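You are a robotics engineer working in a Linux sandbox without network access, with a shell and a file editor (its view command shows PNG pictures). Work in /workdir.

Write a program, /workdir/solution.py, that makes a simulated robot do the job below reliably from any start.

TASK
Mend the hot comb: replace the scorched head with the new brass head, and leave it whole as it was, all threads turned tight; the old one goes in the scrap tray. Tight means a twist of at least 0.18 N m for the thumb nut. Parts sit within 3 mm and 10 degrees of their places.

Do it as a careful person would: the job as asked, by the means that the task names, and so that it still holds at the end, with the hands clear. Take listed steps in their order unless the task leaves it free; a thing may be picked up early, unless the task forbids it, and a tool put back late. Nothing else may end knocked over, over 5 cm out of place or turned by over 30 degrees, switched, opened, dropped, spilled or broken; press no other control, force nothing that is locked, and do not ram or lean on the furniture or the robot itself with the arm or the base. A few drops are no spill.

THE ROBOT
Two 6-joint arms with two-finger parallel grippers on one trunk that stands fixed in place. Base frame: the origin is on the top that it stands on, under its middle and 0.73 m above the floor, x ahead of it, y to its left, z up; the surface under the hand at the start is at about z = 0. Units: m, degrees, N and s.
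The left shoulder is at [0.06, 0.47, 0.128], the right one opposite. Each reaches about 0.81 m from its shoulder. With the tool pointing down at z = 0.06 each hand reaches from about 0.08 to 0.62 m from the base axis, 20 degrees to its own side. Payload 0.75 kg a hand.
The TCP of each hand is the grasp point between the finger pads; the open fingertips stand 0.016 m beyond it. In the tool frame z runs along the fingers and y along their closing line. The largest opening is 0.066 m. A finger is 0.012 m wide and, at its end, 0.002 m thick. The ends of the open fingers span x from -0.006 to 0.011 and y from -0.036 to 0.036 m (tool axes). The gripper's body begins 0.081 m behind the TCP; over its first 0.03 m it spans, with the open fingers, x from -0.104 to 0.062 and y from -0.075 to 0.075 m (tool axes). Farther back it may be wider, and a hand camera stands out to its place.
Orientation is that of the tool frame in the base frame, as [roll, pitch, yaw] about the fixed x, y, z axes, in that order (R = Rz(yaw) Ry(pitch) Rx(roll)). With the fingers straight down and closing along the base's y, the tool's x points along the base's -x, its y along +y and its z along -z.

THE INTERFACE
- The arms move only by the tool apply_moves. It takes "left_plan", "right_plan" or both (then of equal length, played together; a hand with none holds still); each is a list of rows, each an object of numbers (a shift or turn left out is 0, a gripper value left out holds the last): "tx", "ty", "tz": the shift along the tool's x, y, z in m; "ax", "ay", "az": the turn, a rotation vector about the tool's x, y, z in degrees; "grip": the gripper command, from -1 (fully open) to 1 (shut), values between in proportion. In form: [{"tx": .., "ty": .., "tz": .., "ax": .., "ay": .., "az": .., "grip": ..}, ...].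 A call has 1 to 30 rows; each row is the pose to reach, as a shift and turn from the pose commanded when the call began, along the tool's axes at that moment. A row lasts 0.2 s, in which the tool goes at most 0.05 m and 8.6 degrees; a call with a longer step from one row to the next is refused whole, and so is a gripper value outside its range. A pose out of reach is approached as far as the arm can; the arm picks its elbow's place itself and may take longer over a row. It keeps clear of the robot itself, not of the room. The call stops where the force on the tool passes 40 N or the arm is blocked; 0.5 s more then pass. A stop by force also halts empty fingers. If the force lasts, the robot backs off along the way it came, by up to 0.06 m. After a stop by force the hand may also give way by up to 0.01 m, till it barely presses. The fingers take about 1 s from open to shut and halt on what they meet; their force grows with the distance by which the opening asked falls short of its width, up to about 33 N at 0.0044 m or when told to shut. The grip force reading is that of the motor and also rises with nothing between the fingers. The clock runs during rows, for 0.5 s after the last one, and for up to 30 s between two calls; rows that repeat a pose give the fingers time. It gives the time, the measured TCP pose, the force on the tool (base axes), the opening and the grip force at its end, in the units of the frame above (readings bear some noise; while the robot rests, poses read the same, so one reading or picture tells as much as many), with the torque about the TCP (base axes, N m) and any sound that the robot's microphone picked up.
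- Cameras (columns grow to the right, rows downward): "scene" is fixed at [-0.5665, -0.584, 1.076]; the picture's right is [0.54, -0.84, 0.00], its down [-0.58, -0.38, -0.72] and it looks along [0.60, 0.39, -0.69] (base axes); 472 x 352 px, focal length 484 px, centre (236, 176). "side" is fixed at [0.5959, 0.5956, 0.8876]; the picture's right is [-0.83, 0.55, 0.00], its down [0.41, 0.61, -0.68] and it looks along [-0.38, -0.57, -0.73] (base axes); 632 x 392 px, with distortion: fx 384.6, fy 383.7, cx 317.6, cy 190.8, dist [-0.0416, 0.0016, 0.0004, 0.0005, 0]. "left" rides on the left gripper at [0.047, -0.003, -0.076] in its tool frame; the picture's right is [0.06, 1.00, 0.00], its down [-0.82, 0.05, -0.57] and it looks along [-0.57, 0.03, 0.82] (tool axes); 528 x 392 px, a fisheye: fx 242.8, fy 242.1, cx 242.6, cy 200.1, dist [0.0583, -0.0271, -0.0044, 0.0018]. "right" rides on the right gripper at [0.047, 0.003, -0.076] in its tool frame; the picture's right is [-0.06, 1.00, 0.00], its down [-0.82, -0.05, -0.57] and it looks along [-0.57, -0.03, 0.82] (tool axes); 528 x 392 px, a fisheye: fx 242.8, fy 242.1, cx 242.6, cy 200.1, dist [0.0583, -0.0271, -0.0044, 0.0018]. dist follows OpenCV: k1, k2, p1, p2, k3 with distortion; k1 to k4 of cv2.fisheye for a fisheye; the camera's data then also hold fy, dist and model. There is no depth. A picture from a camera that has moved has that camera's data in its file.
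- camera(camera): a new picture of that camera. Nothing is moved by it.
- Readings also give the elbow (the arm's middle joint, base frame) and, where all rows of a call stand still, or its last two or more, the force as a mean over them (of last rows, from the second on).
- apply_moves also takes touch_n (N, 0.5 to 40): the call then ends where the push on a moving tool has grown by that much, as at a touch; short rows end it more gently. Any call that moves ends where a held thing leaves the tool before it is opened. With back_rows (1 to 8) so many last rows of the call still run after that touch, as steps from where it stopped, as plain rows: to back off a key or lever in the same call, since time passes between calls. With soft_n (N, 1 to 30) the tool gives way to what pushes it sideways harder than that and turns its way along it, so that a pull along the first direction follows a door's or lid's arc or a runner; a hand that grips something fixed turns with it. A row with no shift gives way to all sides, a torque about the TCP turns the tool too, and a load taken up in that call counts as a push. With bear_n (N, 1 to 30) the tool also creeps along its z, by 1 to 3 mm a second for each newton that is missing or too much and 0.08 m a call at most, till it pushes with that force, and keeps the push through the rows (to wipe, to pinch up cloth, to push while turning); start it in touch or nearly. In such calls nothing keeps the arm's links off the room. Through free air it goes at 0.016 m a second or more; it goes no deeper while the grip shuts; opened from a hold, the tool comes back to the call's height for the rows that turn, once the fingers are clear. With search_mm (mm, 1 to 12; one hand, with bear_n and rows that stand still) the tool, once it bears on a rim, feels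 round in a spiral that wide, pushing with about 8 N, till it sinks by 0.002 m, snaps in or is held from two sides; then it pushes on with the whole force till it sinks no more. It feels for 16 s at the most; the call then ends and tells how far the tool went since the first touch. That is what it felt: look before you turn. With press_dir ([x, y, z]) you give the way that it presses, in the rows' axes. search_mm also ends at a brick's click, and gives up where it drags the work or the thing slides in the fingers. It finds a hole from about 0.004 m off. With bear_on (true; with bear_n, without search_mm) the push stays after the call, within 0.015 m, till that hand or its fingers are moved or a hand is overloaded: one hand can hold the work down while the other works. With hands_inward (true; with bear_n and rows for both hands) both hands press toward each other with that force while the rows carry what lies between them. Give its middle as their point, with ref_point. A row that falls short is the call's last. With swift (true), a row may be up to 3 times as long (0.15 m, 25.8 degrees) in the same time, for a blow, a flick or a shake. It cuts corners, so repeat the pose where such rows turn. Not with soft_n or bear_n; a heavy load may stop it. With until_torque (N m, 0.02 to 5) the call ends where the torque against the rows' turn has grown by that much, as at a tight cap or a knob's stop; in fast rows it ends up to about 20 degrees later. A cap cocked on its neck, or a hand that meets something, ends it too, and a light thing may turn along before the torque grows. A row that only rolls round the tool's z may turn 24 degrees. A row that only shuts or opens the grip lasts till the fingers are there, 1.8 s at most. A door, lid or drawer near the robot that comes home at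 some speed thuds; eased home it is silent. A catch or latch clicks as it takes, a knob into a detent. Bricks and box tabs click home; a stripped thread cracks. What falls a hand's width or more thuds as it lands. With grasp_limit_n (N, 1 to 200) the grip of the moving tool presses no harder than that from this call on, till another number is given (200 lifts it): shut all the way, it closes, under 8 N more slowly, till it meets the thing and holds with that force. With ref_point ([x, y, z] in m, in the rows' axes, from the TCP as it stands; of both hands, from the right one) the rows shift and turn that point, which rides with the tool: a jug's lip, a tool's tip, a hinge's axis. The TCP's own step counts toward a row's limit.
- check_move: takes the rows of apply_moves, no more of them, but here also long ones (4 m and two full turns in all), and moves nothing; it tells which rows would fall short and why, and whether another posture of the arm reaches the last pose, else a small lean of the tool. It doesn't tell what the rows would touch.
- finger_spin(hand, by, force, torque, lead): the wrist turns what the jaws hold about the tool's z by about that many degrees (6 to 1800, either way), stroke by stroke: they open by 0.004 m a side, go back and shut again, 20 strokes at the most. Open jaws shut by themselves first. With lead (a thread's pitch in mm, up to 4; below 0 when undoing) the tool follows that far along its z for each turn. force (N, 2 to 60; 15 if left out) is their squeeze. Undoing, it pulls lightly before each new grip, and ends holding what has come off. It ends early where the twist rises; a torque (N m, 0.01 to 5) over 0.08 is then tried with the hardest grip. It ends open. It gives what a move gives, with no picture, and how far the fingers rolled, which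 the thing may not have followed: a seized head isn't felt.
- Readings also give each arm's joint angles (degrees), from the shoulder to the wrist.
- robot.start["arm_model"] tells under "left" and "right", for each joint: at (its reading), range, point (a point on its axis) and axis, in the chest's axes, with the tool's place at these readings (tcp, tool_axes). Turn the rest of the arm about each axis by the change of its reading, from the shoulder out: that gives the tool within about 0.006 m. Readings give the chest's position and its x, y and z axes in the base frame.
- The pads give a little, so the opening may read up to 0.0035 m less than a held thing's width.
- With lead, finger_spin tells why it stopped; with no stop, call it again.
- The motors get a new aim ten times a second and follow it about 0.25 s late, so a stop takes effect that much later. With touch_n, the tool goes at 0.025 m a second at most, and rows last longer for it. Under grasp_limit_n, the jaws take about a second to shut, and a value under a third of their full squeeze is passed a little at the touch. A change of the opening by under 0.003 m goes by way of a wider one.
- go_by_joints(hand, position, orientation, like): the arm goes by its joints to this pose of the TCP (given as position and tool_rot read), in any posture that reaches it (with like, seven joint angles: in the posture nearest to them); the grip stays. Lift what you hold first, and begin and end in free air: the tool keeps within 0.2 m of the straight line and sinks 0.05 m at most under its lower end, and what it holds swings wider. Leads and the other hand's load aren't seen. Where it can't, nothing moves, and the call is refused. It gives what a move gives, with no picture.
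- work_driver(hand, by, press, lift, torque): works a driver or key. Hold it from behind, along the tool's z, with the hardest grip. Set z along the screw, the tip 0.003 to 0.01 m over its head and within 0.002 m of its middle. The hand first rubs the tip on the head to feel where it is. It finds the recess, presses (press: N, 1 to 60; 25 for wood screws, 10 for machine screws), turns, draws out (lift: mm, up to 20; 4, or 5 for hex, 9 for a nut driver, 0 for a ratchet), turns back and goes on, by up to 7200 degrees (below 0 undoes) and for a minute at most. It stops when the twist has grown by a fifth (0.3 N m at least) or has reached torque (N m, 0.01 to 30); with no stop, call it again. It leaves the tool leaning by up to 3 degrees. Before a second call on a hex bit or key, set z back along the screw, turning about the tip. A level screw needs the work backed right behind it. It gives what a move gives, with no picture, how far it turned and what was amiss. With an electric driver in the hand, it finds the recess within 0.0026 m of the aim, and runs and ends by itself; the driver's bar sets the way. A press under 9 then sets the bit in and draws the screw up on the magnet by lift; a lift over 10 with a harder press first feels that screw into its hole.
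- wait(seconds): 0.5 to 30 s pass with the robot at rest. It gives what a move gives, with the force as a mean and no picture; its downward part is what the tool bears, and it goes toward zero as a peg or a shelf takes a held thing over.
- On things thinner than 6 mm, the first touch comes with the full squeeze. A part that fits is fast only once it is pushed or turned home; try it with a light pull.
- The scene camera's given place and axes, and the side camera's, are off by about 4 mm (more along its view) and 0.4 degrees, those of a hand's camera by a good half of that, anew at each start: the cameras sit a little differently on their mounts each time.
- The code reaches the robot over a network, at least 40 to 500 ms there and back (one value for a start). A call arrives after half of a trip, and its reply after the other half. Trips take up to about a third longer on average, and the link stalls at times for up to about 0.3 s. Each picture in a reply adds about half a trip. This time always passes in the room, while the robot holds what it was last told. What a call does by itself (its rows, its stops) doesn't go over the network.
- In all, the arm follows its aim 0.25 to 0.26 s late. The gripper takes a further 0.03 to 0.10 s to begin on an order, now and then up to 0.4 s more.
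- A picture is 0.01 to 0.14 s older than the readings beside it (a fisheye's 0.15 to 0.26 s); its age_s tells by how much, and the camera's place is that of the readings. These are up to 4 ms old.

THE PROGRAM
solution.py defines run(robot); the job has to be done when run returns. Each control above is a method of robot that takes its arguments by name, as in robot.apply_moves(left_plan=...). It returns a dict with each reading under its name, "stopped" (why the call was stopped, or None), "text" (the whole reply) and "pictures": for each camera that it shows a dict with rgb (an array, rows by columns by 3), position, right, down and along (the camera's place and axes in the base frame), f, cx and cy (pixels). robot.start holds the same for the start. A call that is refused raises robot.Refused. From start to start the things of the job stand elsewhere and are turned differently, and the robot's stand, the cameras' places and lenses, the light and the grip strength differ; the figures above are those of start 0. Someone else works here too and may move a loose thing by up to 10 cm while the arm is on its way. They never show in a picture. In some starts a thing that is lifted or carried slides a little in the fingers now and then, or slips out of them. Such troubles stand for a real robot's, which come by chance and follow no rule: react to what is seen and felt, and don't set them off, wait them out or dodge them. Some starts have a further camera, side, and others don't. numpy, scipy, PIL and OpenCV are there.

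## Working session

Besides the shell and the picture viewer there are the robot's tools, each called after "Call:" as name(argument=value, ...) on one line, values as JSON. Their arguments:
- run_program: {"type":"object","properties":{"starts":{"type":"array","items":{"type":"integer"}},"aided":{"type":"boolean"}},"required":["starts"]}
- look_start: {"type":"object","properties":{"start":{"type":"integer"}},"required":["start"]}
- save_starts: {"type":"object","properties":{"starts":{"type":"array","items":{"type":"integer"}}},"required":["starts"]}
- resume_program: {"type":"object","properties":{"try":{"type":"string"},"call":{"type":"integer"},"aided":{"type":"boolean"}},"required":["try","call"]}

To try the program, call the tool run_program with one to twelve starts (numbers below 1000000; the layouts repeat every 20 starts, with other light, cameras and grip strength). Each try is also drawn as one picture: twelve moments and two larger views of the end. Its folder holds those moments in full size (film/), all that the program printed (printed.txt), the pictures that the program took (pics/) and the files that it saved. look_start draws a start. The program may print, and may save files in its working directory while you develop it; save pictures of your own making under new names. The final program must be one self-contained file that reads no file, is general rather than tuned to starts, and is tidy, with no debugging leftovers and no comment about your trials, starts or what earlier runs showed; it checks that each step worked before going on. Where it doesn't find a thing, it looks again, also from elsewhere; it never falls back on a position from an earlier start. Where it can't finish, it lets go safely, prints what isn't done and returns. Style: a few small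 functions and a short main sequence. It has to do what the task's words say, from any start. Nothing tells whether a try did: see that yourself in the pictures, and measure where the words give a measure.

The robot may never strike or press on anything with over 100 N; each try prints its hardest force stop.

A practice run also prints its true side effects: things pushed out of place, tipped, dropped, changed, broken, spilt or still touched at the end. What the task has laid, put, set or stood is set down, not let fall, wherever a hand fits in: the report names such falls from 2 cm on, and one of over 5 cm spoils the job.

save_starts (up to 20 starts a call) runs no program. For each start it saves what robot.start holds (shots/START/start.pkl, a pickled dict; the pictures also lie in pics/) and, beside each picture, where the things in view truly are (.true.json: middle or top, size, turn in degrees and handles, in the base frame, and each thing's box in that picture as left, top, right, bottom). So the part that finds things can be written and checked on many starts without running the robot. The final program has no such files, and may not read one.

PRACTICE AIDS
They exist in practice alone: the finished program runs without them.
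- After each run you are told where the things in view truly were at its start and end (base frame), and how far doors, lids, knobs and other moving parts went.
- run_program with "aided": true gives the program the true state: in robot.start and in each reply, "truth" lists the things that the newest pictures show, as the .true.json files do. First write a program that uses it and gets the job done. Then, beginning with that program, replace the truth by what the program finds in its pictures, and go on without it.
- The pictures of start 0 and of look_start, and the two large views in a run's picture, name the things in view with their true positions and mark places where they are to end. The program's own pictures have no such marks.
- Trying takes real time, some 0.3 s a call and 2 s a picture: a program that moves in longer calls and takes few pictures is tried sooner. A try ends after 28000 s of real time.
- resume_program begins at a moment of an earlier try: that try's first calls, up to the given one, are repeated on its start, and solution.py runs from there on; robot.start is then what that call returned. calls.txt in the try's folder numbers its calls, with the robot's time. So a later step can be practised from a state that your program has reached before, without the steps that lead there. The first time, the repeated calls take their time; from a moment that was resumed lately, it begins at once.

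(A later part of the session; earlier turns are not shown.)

```bash
cd /workdir; ls; ls dev runs | head -100; wc -l dev/p*.py
```

```text
dev
old
pics
runs
shots
solution.py
start0
tmp
dev:
__pycache__
build.py
dbg.py
exp_base.py
fit.py
freeze.sh
geo.py
harness.py
p1_geo.py
p2_fit.py
p3_things.py
p4_hand.py
p5_bench.py
p6_job.py
sol.py

runs:
002_start7
003_start7
004_start7
005_start7
006_start7
007_start7
008_start7
009_start7
010_start7
011_start6
011_start7
011_start9
012_start20
012_start21
012_start22
012_start23
012_start24
012_start25
012_start26
012_start27
012_start28
012_start29
013_start30
013_start31
013_start32
013_start33
013_start34
013_start35
013_start36
013_start37
013_start38
013_start39
014_start40
014_start41
014_start42
014_start45
014_start46
014_start49
014_start50
014_start52
014_start56
015_start47
016_start47
017_start45
017_start46
017_start50
017_start56
018_start60
018_start61
018_start62
018_start63
018_start69
018_start72
018_start76
018_start79
019_start81
019_start84
019_start87
019_start93
020_start84
  130 dev/p1_geo.py
  239 dev/p2_fit.py
  144 dev/p3_things.py
  214 dev/p4_hand.py
  207 dev/p5_bench.py
  334 dev/p6_job.py
 1268 total
```

```bash
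cd /workdir; cat dev/p6_job.py
```

```text
# ---------------------------------------------------------------- looking

def survey(bench):
    """Finds the comb, the new head and the tray, and what else stands on the table."""
    views = bench.scan()
    for hand in bench.hands:
        hand.calibrate([view for view in views if view.hand is hand])
    for thing in (bench.comb, bench.new_head, bench.tray):
        if not bench.find(thing, views):
            search(bench, thing)
    bench.map_table(views)


def search(bench, thing, point=None):
    """Looks for a thing round a point, then all over the table."""
    if point is None or not bench.find(thing, list(bench.circle(point * (1, 1, 0), 170, 0))):
        if not any(bench.find(thing, bench.scan(twist)) for twist in (0, 25, -25)):
            raise Mishap(f'the {thing.name} is not in sight')
    if thing is bench.nut:
        tell_ends(bench, thing, list(bench.circle(apply(thing.pose, thing.middle), 70, 25)))


def tell_ends(bench, nut, views):
    """Finds from close pictures which end of the nut has the hole."""
    if not bench.find(nut, views):
        raise Mishap('the thumb nut could not be made out')
    ends = [nut.pose, nut.pose @ shift(z=2 * nut.middle[2]) @ turn('x', 180)]
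    view, end = min(product(views, (0, 1)), key=lambda pair: unit((inv(ends[pair[1]]) @ pair[0].pose)[:3, 3])[2])
    nut.put(ends[end if view.holed(ends[end]) else 1 - end], 4, 5)


def watch(bench, hand, thing):
    """Whether a close look shows a thing where it is expected. If not, it is looked for."""
    view = hand.look_past_load() if hand.part else hand.look()
    if thing in bench.stack:
        return bench.confirm(view, bench.comb)
    thing.put(thing.pose, 4, 5)
    if bench.confirm(view, thing):
        return True
    search(bench, thing, thing.pose[:3, 3])
    return False


def locate(bench, part):
    """Finds a part again that has slipped: on the rod, or else on the table."""
    if bench.place(part) is None:
        for view in bench.circle(apply(bench.comb.pose, (0, 0, 200)), 110, 25):
            bench.confirm(view, bench.comb)
            bench.measure_on_rod(view, part)
            if part in bench.stack:
                return
        search(bench, part, apply(part.last_held, part.middle))


# ---------------------------------------------------------------- taking and leaving

def take(bench, part, goals):
    """Picks a part up on its way to one of the goals. Returns the hand, and the goal or else a spot to grasp it anew."""
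    for _ in range(4):
        hand, grasp, goal = bench.plan(part, goals)
        bench.travel(hand, bench.place(part) @ grasp['tool'] @ shift(z=-HOVER))
        if watch(bench, hand, part):
            hand.open(grasp['width'] + 24)
            hand.follow([bench.place(part) @ grasp['tool'] @ shift(z=-32)], pace=15)
            if bench.confirm(hand.look(), part):
                grip(bench, hand, part, grasp)
                return hand, goal
            let_go(hand)
    raise Mishap(f'the {part.name} could not be made out')


def grip(bench, hand, part, grasp):
    """Closes on a part and lifts it clear."""
    place, tool, width = bench.place(part), grasp['tool'], grasp['width']
    hand.approach(place @ tool)
    hand.shut()
    if not width - 5 < hand.width < width + 2:
        raise Mishap(f'the fingers missed the {part.name}')
    start, held = hand.pose, inv(hand.pose) @ place
    with suppress(Mishap):
        hand.follow([shift(z=20) @ start], pace=6)
    if part in bench.stack and hand.pose[2, 3] < start[2, 3] + 4:
        hand.follow([start], pace=6)
        raise Mishap(f'the {part.name} is still fast')
    bench.stack.pop(part, None)
    hand.part, hand.grasp, part.guess = part, grasp, None
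    hand.held = hand.grasped = shift(y=-(held @ tool)[1, 3]) @ held
    hand.check_load()
    lift_clear(bench, hand, 20)
    hand.look_past_load()


def off_rod(bench, hand):
    """How far the load's bore is from the axis of the rod."""
    return norm((inv(bench.comb.pose) @ hand.pose @ hand.held)[:2, 3])


def lift_clear(bench, hand, gap):
    """Raises the load straight up, off the rod or the table."""
    rise = gap + (ROD_TIP if off_rod(bench, hand) < 40 else 10) - hand.lowest()
    if rise > 5:
        hand.follow(shift(z=np.linspace(0, rise, int(rise / 10) + 2)[1:]) @ hand.pose, pace=10)


def let_go(hand):
    hand.open(hand.width + 20)
    hand.follow([hand.pose @ shift(z=-30), hand.pose @ shift(z=-HOVER)], pace=12)
    hand.open(OPENING)


def set_down(bench, hand, goal):
    part, floor = hand.part, apply(goal, hand.part.points)[:, 2].min()
    bench.travel(hand, shift(z=30) @ goal @ inv(hand.held))
    hand.look_past_load()
    hand.approach(shift(z=7) @ goal @ inv(hand.held))
    hand.lower()
    if hand.lowest() > floor + 10:
        bench.shun(apply(hand.pose @ hand.held, part.middle))
        raise Mishap(f'something lies under the {part.name}')
    part.put(hand.pose @ hand.held, 4, 5, floor)
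    let_go(hand)
    bench.confirm(hand.look(), part)


def slide_on(bench, hand, goal):
    """Threads the held part onto the rod and down to the height of the goal."""
    part, alike = hand.part, min(hand.part.alike, key=lambda alike: norm(axes_of(bench.comb.pose @ alike) - axes_of(goal)))

    def tool(height):
        return bench.comb.pose @ shift(z=height) @ alike @ inv(hand.held)

    def height():
        bench.confirm(hand.look_past_load(), bench.comb)
        return (inv(bench.comb.pose) @ hand.pose @ hand.held @ inv(alike))[2, 3]

    bench.travel(hand, tool(ROD_TIP + 20))
    for side in (25, -25):
        height()
        hand.follow([tool(ROD_TIP + 20) @ shift(y=side)], pace=15)
    for gap in (18, 8, 1.5):
        height()
        hand.approach(tool(ROD_TIP + gap))
    heights, stalls = [height()], 0
    while heights[-1] > part.uncaught:
        stalled = len(heights) > 1 and heights[-2] - heights[-1] < 4
        stalls += stalled
        if stalls > 3:
            raise Mishap(f'the {part.name} would not go down the rod')
        if stalled:
            hand.press(7, search_mm=4)
        else:
            hand.press(5 if heights[-1] > 215 else 8, rows=8)
        heights.append(height())
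    if off_rod(bench, hand) > 4 or heights[-1] < part.seat - 4:
        raise Mishap(f'the {part.name} went past the rod')
    hand.press(5, rows=4)
    let_go(hand)
    bench.measure_on_rod(hand.look(), part)


def free_hands(bench):
    """Lowers what a hand still holds by touch, down the rod if it is well on it or else onto a free spot, and opens the hands."""
    for hand in bench.hands:
        if hand.part:
            hand.shut()
            if off_rod(bench, hand) > 4 or hand.lowest() > 212:
                lift_clear(bench, hand, 60)
                spots = bench.free_spots()[:, None, None] @ np.array(hand.part.stances)[:, None] @ hand.part.alike[:2]
                bench.travel(hand, shift(z=60) @ bench.nearest_goal(hand, spots.reshape(-1, 4, 4)) @ inv(hand.held))
            hand.lower()
        if hand.width < OPENING - 5:
            let_go(hand)


# ---------------------------------------------------------------- the thumb nut

PITCH, STROKE = 1.0, 160
TIGHT = 0.36  # N m at the wrist: twice what is asked, for the wrist's friction shows in it


def over_nut(bench, hand, lean):
    nut = shift(*apply(bench.comb.pose, (0, 0, 234.5)))
    return nut @ aim(hand.joints(nut @ aim(0, 0))[0], lean) @ shift(z=-8)


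def straddle_nut(bench):
    """Brings open fingers round the nut, on its axis and as upright as a hand can reach it. Returns the hand and its lean."""
    obstacles, spins = bench.obstacles(bench.nut), turn('z', np.arange(-150, 151, 50))
    hand, lean = min(product(bench.hands, np.arange(0, 8, 0.5)),
                     key=lambda way: way[0].strain(over_nut(bench, *way) @ spins, obstacles, 40).mean() + way[1])
    bench.travel(hand, over_nut(bench, hand, lean + 20) @ shift(z=-HOVER))
    bench.confirm(hand.look(), bench.comb)
    hand.follow([over_nut(bench, hand, lean + 10) @ shift(z=-30), over_nut(bench, hand, lean + 3) @ shift(z=-8)], pace=15)
    for degrees in (-90, 180, -90):
        hand.roll(degrees)
        bench.confirm(hand.look(), bench.comb)
    hand.approach(over_nut(bench, hand, lean))
    return hand, lean


def regrip_nut(bench, hand, lean, spin):
    hand.open(42)
    hand.roll(spin - hand.spin)
    miss = (over_nut(bench, hand, lean) - hand.pose)[:3, 3]
    if norm(miss) > 3:
        hand.approach(shift(*miss) @ hand.pose)
    hand.shut()
    if not 20 < hand.width < 28:
        raise Mishap('the fingers missed the thumb nut')


def leave_nut(bench, hand, lean):
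    """Draws the hand back and measures how high the nut stands."""
    hand.open(OPENING)
    hand.roll(-hand.spin)
    hand.follow([over_nut(bench, hand, lean + 10) @ shift(z=-30), over_nut(bench, hand, lean + 25) @ shift(z=-50)], pace=15)
    bench.measure_on_rod(hand.look(), bench.nut)


def unscrew(bench):
    turns = max(NUT_LOOSE - bench.stack[bench.nut], 0) / PITCH + 1.5
    hand, lean = straddle_nut(bench)
    for _ in range(int(turns * 180 / STROKE) + 1):
        regrip_nut(bench, hand, lean, STROKE)
        hand.roll(-2 * STROKE)
    leave_nut(bench, hand, lean)
    if bench.stack.get(bench.nut, 0) < NUT_LOOSE - 3.5:
        raise Mishap('the thumb nut is not loose yet')


def wind_up(hand):
    """Turns on in small steps as far as the wrist can, while the twist grows. Returns whether it became ample."""
    for step in range(15):
        if hand.spin > STROKE + 5 or (step > 5 and hand.twist < 0.12):
            break
        hand.roll(4)
        if hand.twist > TIGHT:
            return True
    return False


def tighten(bench):
    """Puts the nut on, spins it down till it bears, and winds it up."""
    put_on(bench, bench.nut)
    hand, lean = straddle_nut(bench)
    tight = False
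    for _ in range(12):
        regrip_nut(bench, hand, lean, -STROKE)
        tight = hand.roll(2 * STROKE, until_torque=0.1) and wind_up(hand)
        if tight:
            break
    leave_nut(bench, hand, lean)
    if not tight or bench.stack.get(bench.nut, ROD_TIP) > bench.nut.seat + 2.5:
        raise Mishap('the thumb nut is not tight yet')


# ---------------------------------------------------------------- the job

PATIENCE = 1500  # s, after which a step that fails twice is given up


def carry(bench, part, goals):
    """Picks a part up in a grasp that serves for one of the goals, standing it up elsewhere first if need be."""
    for _ in range(4):
        hand, goal = take(bench, part, goals)
        if any(np.array_equal(goal, wanted) for wanted in goals):
            return hand, goal
        set_down(bench, hand, goal)
    raise Mishap(f'the {part.name} could not be turned upright')


def lay_aside(bench, part):
    locate(bench, part)
    if part in bench.stack:
        if part is bench.nut:
            unscrew(bench)
        set_down(bench, *carry(bench, part, bench.free_spots()))


def scrap(bench, part):
    def places():
        return bench.tray.pose @ shift(z=TRAY_FLOOR) @ turn('z', np.arange(0, 360, 15)) @ shift(x=-part.middle[0])

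    locate(bench, part)
    hand, goal = carry(bench, part, places())
    for _ in range(3):
        bench.travel(hand, shift(z=90) @ goal @ inv(hand.held))
        there = watch(bench, hand, bench.tray)
        goal = bench.nearest_goal(hand, places())
        if there:
            return set_down(bench, hand, goal)
    raise Mishap('the scrap tray could not be made out')


def put_on(bench, part):
    locate(bench, part)
    if bench.stack.get(part, np.inf) > part.uncaught:
        slide_on(bench, *carry(bench, part, bench.comb.pose @ shift(z=part.seat) @ part.alike))
    if bench.stack.get(part, np.inf) > part.uncaught:
        raise Mishap(f'the {part.name} is not on its seat')


def insist(bench, step, *parts):
    """Tries a step till it works, each time from free hands."""
    for tries in range(8):
        try:
            free_hands(bench)
            step(bench, *parts)
            return True
        except Mishap as mishap:
            print(f'Setback: {mishap}.')
        if tries and max(hand.reading['time'] for hand in bench.hands) > PATIENCE:
            break
    return False


def withdraw(bench):
    for hand in bench.hands:
        bench.route(hand, hand.corrected(hand.home))


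def run(robot):
    bench = Bench(robot)
    steps = [('find the comb, the brass head and the tray', survey),
             ('take off the thumb nut', lay_aside, bench.nut),
             ('take off the heat guard', lay_aside, bench.guard),
             ('put the scorched head in the tray', scrap, bench.old_head),
             ('fit the brass head', put_on, bench.new_head),
             ('fit the heat guard', put_on, bench.guard),
             ('fit and tighten the thumb nut', tighten)]
    while steps and insist(bench, *steps[0][1:]):
        steps.pop(0)
    insist(bench, withdraw)
    print('Not done: ' + '; '.join(step[0] for step in steps) if steps else 'The comb is mended.')
```

```bash
cd /workdir; cat dev/p1_geo.py dev/p2_fit.py
```

```text
"""Replaces the scorched head of the hot comb with the brass one. Lengths are in mm, angles in degrees, poses are 4 x 4."""
from contextlib import suppress
from functools import cached_property
from itertools import product

import cv2
import numpy as np
from scipy import ndimage
from scipy.linalg import block_diag
from scipy.spatial import ConvexHull, cKDTree
from scipy.spatial.transform import Rotation

# ---------------------------------------------------------------- geometry

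inv = np.linalg.inv
norm = np.linalg.norm


def shift(x=0.0, y=0.0, z=0.0):
    pose = np.zeros(np.broadcast(x, y, z).shape + (4, 4)) + np.eye(4)
    pose[..., 0, 3], pose[..., 1, 3], pose[..., 2, 3] = x, y, z
    return pose


def turn(axis, degrees):
    i, j = {'x': (1, 2), 'y': (2, 0), 'z': (0, 1)}[axis]
    pose = np.zeros(np.shape(degrees) + (4, 4)) + np.eye(4)
    pose[..., i, i] = pose[..., j, j] = np.cos(np.radians(degrees))
    pose[..., j, i] = np.sin(np.radians(degrees))
    pose[..., i, j] = -pose[..., j, i]
    return pose


def frame(position, rotation):
    pose = shift(*position)
    pose[:3, :3] = rotation
    return pose


def nudge(step):
    """The pose that a step (shift and rotation vector) leads to."""
    pose = shift(*step[..., :3].T)
    pose[..., :3, :3] = Rotation.from_rotvec(step[..., 3:], degrees=True).as_matrix()
    return pose


def step_of(pose):
    return np.r_[pose[:3, 3], Rotation.from_matrix(pose[:3, :3]).as_rotvec(degrees=True)]


def adjoint(pose):
    """Carries a small step in the axes of pose over to the outer axes."""
    axes = pose[:3, :3]
    return np.block([[axes, np.radians(np.cross(pose[:3, 3], axes.T).T)], [np.zeros((3, 3)), axes]])


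def apply(pose, points):
    return np.asarray(points) @ np.swapaxes(pose[..., :3, :3], -1, -2) + (pose[:3, 3] if pose.ndim == 2 else pose[..., None, :3, 3])


def unit(v):
    return v / np.maximum(norm(v, axis=-1, keepdims=True), 1e-12)


def bearing(y, x):
    return np.degrees(np.arctan2(y, x))


def angle(cosine):
    return np.degrees(np.arccos(np.clip(cosine, -1, 1)))


def axes_of(pose):
    return frame((0, 0, 0), pose[:3, :3])


def near(a, b, mm, degrees):
    step = step_of(inv(a) @ b)
    return norm(step[:3]) < mm and norm(step[3:]) < degrees


def aim(heading, lean):
    """Tool axes: fingers down, then leant so that they and the camera point toward heading."""
    return turn('z', heading) @ turn('y', 180 - np.asarray(lean))


class Solid:
    """A convex body, from its corner points."""

    def __init__(self, points):
        self.points = np.asarray(points, float)
        hull = ConvexHull(self.points)
        face, corner = np.nonzero(hull.neighbors > np.arange(len(hull.neighbors))[:, None])
        sides = hull.equations[np.c_[face, hull.neighbors[face, corner]]]
        bend = np.sum(sides[:, 0, :3] * sides[:, 1, :3], axis=1)
        keep = bend < 0.99999
        self.ends = np.c_[hull.simplices[face, (corner + 1) % 3], hull.simplices[face, (corner + 2) % 3]][keep]
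        self.sides, self.sharp = sides[keep], bend[keep] < 0.5
        self.planes = np.unique(hull.equations.round(5), axis=0)
        self.wire = np.vstack([np.linspace(a, b, int(norm(b - a) / 4) + 2) for a, b in self.points[self.ends]])

    def edges(self, eye):
        """End points of the outline and of the sharp edges that face the eye."""
        facing = self.sides @ np.r_[eye, 1] > 0
        return self.points[self.ends[(facing[:, 0] != facing[:, 1]) | (self.sharp & facing.all(axis=1))]]

    def holds(self, points):
        return (points @ self.planes[:, :3].T + self.planes[:, 3]).max(axis=1) < 0

    def hides(self, eye, points):
        """Whether the sight lines from the eye to the points pass through this body."""
        gap = self.planes @ np.r_[eye, 1] + 0.3
        rate = (points - eye) @ self.planes[:, :3].T
        at = -gap / np.where(np.abs(rate) < 1e-9, 1e-9, rate)
        return np.where(rate < 0, at, 0).max(axis=1) < np.where(rate >= 0, at, 1).min(axis=1)


def lathe(*profile):
    angles = np.radians(np.arange(0, 360, 10))
    return Solid([(r * np.cos(a), r * np.sin(a), z) for r, z in profile for a in angles])


def prism(half_outline, z0, z1):
    return Solid([(x, side * y, z) for x, y in half_outline for side in (1, -1) for z in (z0, z1)])


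def raised(solids, z):
    return [Solid(solid.points + (0, 0, z)) for solid in solids]


# ---------------------------------------------------------------- pictures

CORNER = np.array([-80.0, -520.0])
SEEN = 0.4  # the least share of a thing's outline that a picture has to confirm
DRAWS = np.random.default_rng(0).normal(size=(1500, 6))


def camera_pose(picture):
    axes = Rotation.from_matrix(np.c_[picture['right'], picture['down'], picture['along']]).as_matrix()
    return frame(1000 * np.asarray(picture['position']), axes)


def table_grid(cell):
    """Points of the table top round the work place, a cell apart."""
    return np.moveaxis(np.mgrid[CORNER[0]:680:cell, CORNER[1]:520:cell, 0:1], 0, -1)[:, :, 0].astype(np.float32)


def sample(image, pixels):
    return cv2.remap(image.astype(np.float32), pixels.astype(np.float32), None, cv2.INTER_LINEAR)


class View:
    """A picture of a hand's fisheye camera."""

    def __init__(self, hand, picture):
        self.hand, self.rgb = hand, np.ascontiguousarray(picture['rgb'], np.uint8)
        self.read = camera_pose(picture) @ inv(hand.given_mount)
        self.lens = np.array([[picture['f'], 0, picture['cx']], [0, picture.get('fy', picture['f']), picture['cy']], [0, 0, 1]], float)
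        self.dist = np.asarray(picture['dist'], float)
        self.image = cv2.GaussianBlur(np.sqrt(self.rgb.astype(np.float32) + 8), (0, 0), 0.6)
        self.glare, self.slopes = self.rgb.min(axis=2) > 235, {}
        self.width = hand.width
        self.load = [(hand.part.solids, hand.held)] if hand.part else []

    @property
    def pose(self):
        return self.hand.corrected(self.read) @ self.hand.mount

    @property
    def blockers(self):
        """The hand and what it holds, as (solids, pose in camera axes)."""
        tool = inv(self.hand.mount)
        return [(fingers(self.width) + knuckles(self.width), tool)] + [(solids, tool @ held) for solids, held in self.load]

    def pixels(self, points):
        """Where points (camera axes) appear."""
        r = np.maximum(norm(points[..., :2], axis=-1, keepdims=True), 1e-9)
        off = np.minimum(np.arctan2(r, points[..., 2:]), 1.4)
        return points[..., :2] / r * off * np.polyval(np.r_[self.dist[::-1], 1], off ** 2) * np.diag(self.lens)[:2] + self.lens[:2, 2]

    def within(self, pixels):
        inside = np.all((pixels > 3) & (pixels < np.array(self.rgb.shape[1::-1]) - 4), axis=-1)
        return inside & (norm(pixels - self.lens[:2, 2], axis=-1) < 1.08 * self.lens[0, 0])

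    def edginess(self, normals, pixels, blur):
        """How much (up to 1) the picture, rid of finer detail, looks like an edge across each normal near each pixel."""
        if blur not in self.slopes:
            down, right = np.gradient(np.sqrt(cv2.medianBlur(self.rgb, 2 * blur + 3).astype(np.float32) + 8), axis=(0, 1))
            squares = np.dstack([np.sum(a * b, axis=2) for a, b in ((right, right), (right, down), (down, down))])
            self.slopes[blur] = cv2.GaussianBlur(squares / (squares[..., :1] + squares[..., 2:] + 0.2), (0, 0), blur)
        weights = np.c_[normals[:, 0] ** 2, 2 * normals.prod(axis=1), normals[:, 1] ** 2]
        return np.sqrt(np.abs(np.sum(sample(self.slopes[blur], pixels) * weights, axis=-1)))

    def covered(self, bodies):
        """The pixels that bodies, as (solids, pose in camera axes), cover."""
        mask = np.zeros(self.rgb.shape[:2], np.uint8)
        for solids, pose in bodies:
            for solid in solids:
                cv2.fillConvexPoly(mask, cv2.convexHull(self.pixels(apply(pose, solid.wire)).round().astype(np.int32)), 1)
        return mask > 0

    def shown(self, blockers):
        lit = self.within(np.dstack(np.mgrid[:len(self.rgb), :self.rgb.shape[1]][::-1]))
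        return ndimage.binary_erosion(lit & ~self.covered(blockers), iterations=2)

    def coloured(self, thing, pose, blockers):
        """The share of a thing's silhouette at a pose (camera axes) that has its colour."""
        inside = self.covered([(thing.patch, pose)]) & self.shown(blockers)
        return np.sum(thing.colour(*self.colours) & inside) / max(inside.sum(), 20)

    def holed(self, face):
        """Whether the middle of a round face (base frame) is clearly darker than the rest of it."""
        rings = apply(face @ turn('z', np.arange(0, 360, 15)), [(r, 0, 0) for r in (1, 2, 3, 7, 8, 9)])
        light = self.flatten(self.image.mean(axis=2), rings)
        return np.percentile(light[:, :3], 5) < 0.85 * np.percentile(light[:, 3:], 25)

    @cached_property
    def colours(self):
        """Blueness, greenness and brightness of each pixel, against those of the table: the bluest thing at the work place."""
        red, green, blue = np.moveaxis(np.log(cv2.GaussianBlur(self.rgb.astype(np.float32), (0, 0), 0.7) + 12), -1, 0)
        tints = np.dstack([blue - red, green - (red + blue) / 2, (red + green + blue) / 3])
        near = table_grid(5)[15:-15, 15:-15]
        samples = self.flatten(tints, near)[self.flatten(self.shown(self.blockers), near) > 0.99]
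        bluest = samples[samples[:, 0] > np.percentile(samples[:, 0], 90) - 0.06] if len(samples) else np.zeros((1, 3))
        return np.moveaxis(tints - np.median(bluest, axis=0), -1, 0)

    def flatten(self, image, points):
        """What an image of this view holds at a grid of points (base frame); 0 outside the picture."""
        return sample(image, self.pixels(apply(inv(self.pose), points)))


def outline(view, solids, pose, blockers=(), spacing=2.0):
    """Points along the visible edges of solids at pose (camera axes), and the edges' normals in the picture."""
    eye = inv(pose)[:3, 3]
    edges = [solid.edges(eye) for solid in solids]
    owner = np.repeat(np.arange(len(solids)), [len(e) for e in edges])
    ends = np.vstack(edges)
    length = np.minimum(norm(np.diff(view.pixels(apply(pose, ends)), axis=1)[:, 0], axis=1), 400)
    run = np.cumsum(length)
    marks = np.arange(spacing / 2, run[-1], spacing)
    index = np.searchsorted(run, marks)
    along = ends[index, 1] - ends[index, 0]
    points = ends[index, 0] + along * ((run[index] - marks) / length[index])[:, None]
    inward = points + 0.5 * unit(np.array([solid.points.mean(axis=0) for solid in solids])[owner[index]] - points)
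    seen = apply(pose, points)
    pixels = view.pixels(seen)
    keep = view.within(pixels)
    for k, solid in enumerate(solids):
        keep &= ~solid.hides(eye, points) & ~(solid.holds(inward) & (owner[index] != k))
    for others, place in blockers:
        for solid in others:
            keep &= ~solid.hides(inv(place)[:3, 3], apply(inv(place), seen))
    tangent = unit(view.pixels(apply(pose, points + unit(along) * 0.1)) - pixels)
    return points[keep], tangent[keep][:, ::-1] * [1, -1]


def nearest_edges(view, pixels, normals, reach):
    """Offset along each normal to the likeliest edge within reach (px), how distinct it is, and which side is brighter."""
    steps = np.arange(-reach - 1.5, reach + 1.51, 0.5)
    line = pixels[:, None] + normals[:, None] * steps[:, None]
    across = normals[:, None, ::-1] * [1, -1]
    profile = sum(sample(view.image, line + k * across) for k in (-1, 0, 1)) / 3
    change = profile[:, 4:] - profile[:, :-4]
    slope = norm(change, axis=2)
    before, here, after = slope[:, :-2], slope[:, 1:-1], slope[:, 2:]
    steps = steps[3:-3]
    peaks = here / (here + 1.5) * ((here >= before) & (here > after)) * np.exp(-(steps / reach) ** 2)
    best = np.arange(len(pixels)), peaks.argmax(axis=1)
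    fine = 0.25 * (before[best] - after[best]) / np.minimum(before[best] - 2 * here[best] + after[best], -1e-6)
    distinct = np.clip((here[best] - 0.35) / 1.2, 0, 1) * (peaks[best] > 0)
    return steps[best[1]] + np.clip(fine, -0.25, 0.25), distinct, np.tanh(change[:, 1:-1][best].sum(axis=1) / 8)


def refine(view, solids, guess, root, blockers=(), start=None, reaches=(7, 5, 4, 3, 2.5, 2, 2)):
    """Fits guess @ nudge(root @ x) to the picture's edges, with x expected near 0, give or take 1.

    Returns the share of the outline that the picture confirms, the pose, x and its covariance."""
    x = np.zeros(7)
    if start is not None:
        x[:6] = np.linalg.solve(root, step_of(inv(guess) @ start))
    for reach in reaches:
        pose = guess @ nudge(root @ x[:6])
        points, normals = outline(view, solids, pose, blockers)
        if len(points) < 12:
            return 0.0, guess, np.zeros(6), np.eye(6)
        pixels = view.pixels(apply(pose, points))
        offset, distinct, brighter = nearest_edges(view, pixels, normals, reach)
        moved = np.array([view.pixels(apply(guess @ nudge(root @ (x[:6] + d)), points)) for d in np.eye(6) * 1e-3])
        bloom = 0.3 * brighter
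        jacobian = np.c_[np.sum((moved - pixels) * normals, axis=2).T / 1e-3, bloom]
        offset, step = offset - bloom * x[6], np.zeros(7)
        for scale in (reach / 2, reach / 3, reach / 4):
            weight = distinct / (1 + ((offset - jacobian @ step) / scale) ** 2) ** 2 / (2.5 * scale) ** 2
            cov = inv(jacobian.T * weight @ jacobian + np.eye(7))
            step = cov @ (jacobian.T * weight @ offset - x)
        x = x + step
    return np.mean(distinct * np.exp(-(offset - jacobian @ step) ** 2)), guess @ nudge(root @ x[:6]), x[:6], cov[:6, :6]


def likely_poses(view, solids, guess, root, blockers):
    """Draws poses round the guess, and then ever closer round those whose outlines lie best on the picture's edges."""
    points, normals = outline(view, solids, guess, blockers, spacing=6)
    best = [np.zeros(6)]
    for spread, blur, count in ((1.6, 4, 16), (0.5, 2, 12), (0.15, 1, 4)) if len(points) else ():
        xs = np.resize(best, DRAWS.shape) + spread * DRAWS
        pixels = view.pixels(apply(guess @ nudge(xs @ root.T), points))
        scores = view.edginess(normals, pixels, blur).mean(axis=1) - 0.002 * np.sum(xs ** 2, axis=1)
        best = []
        while len(best) < count and scores.max() > -np.inf:
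            best.append(xs[scores.argmax()])
            scores[norm(pixels - pixels[scores.argmax()], axis=2).mean(axis=1) < 2 + blur] = -np.inf
    return guess @ nudge(np.array(best) @ root.T)


def best_fit(view, solids, guess, root, blockers, starts=()):
    starts = [guess, *starts, *likely_poses(view, solids, guess, root, blockers)]
    return max((refine(view, solids, guess, root, blockers, start) for start in starts), key=merit)


def merit(fit):
    return fit[0] - 0.004 * fit[2] @ fit[2]


def recognise(view, thing, solids, blockers):
    """The likeliest sightings of a thing, as (merit, resting pose, fitted pose in camera axes)."""
    sightings = []
    for match, pose in spot(view, thing, blockers)[:6]:
        root = adjoint(inv(axes_of(pose))) @ np.diag([8, 8, 6, 2, 2, 10])
        score, fit, _, _ = refine(view, solids, inv(view.pose) @ pose, root, blockers)
        if score > 0.3 and match > 0.3:
            sightings.append((score * match, pose, fit))
    return sorted(sightings, key=lambda item: -item[0])[:3]


def spot(view, thing, blockers):
    """Resting poses of a thing whose silhouette matches a patch of its colour, as (match, pose), the best first."""
    cell, eye = 2.0, view.pose[:3, 3]
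    signed = np.where(thing.colour(*view.colours), 1, np.where(view.glare, 0, -1)) * view.shown(blockers)
    flat = view.flatten(signed, table_grid(cell))
    size = thing.size / cell
    patches = cv2.GaussianBlur(flat, (0, 0), size / 4) - 0.7 * cv2.GaussianBlur(flat, (0, 0), size)
    peaks = np.argwhere((patches == ndimage.maximum_filter(patches, int(size))) & (cv2.GaussianBlur(flat, (0, 0), size / 8) > 0.2))
    found = []
    for peak in sorted(peaks, key=lambda at: -patches[tuple(at)])[:4]:
        for stance, heading in product(thing.stances, range(0, 360, 15)):
            pose = turn('z', heading) @ stance
            middle = apply(pose, thing.middle)
            shrink = 1 - middle[2] / eye[2]
            pose = shift(*(eye[:2] + (CORNER + peak * cell - eye[:2]) * shrink - middle[:2])) @ pose
            sights = [apply(pose, solid.points) - eye for solid in thing.patch]
            shadows = [(eye[:2] + s[:, :2] * eye[2] / np.maximum(-s[:, 2:], eye[2] / 4) - CORNER) / cell for s in sights]
            match, offset = match_silhouette(flat, shadows)
            found.append((match, shift(*(offset * cell * shrink)) @ pose))
    return sorted(found, key=lambda item: -item[0])


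def match_silhouette(flat, shadows, rim=4, play=7):
    """How well (up to 1) the convex shadows cover a patch in flat and no more, and the shift in cells at which they do."""
    low = np.vstack(shadows).min(axis=0).astype(int) - rim - 1
    inside = np.zeros(np.vstack(shadows).max(axis=0).astype(int) + rim + 2 - low, np.uint8)
    for shadow in shadows:
        cv2.fillConvexPoly(inside, cv2.convexHull(((shadow - low)[:, ::-1] * 8).round().astype(np.int32)), 1, shift=3)
    around = cv2.dilate(inside, np.ones((2 * rim + 1, 2 * rim + 1))) - inside
    template = (inside / inside.sum() - around / around.sum()).astype(np.float32) / 2
    window = cv2.warpAffine(flat, np.c_[np.eye(2), play - low[::-1]], tuple(int(n) + 2 * play for n in inside.shape[::-1]))
    matches = cv2.matchTemplate(window, template, cv2.TM_CCORR)
    return matches.max(), np.array(np.unravel_index(matches.argmax(), matches.shape)) - play
```

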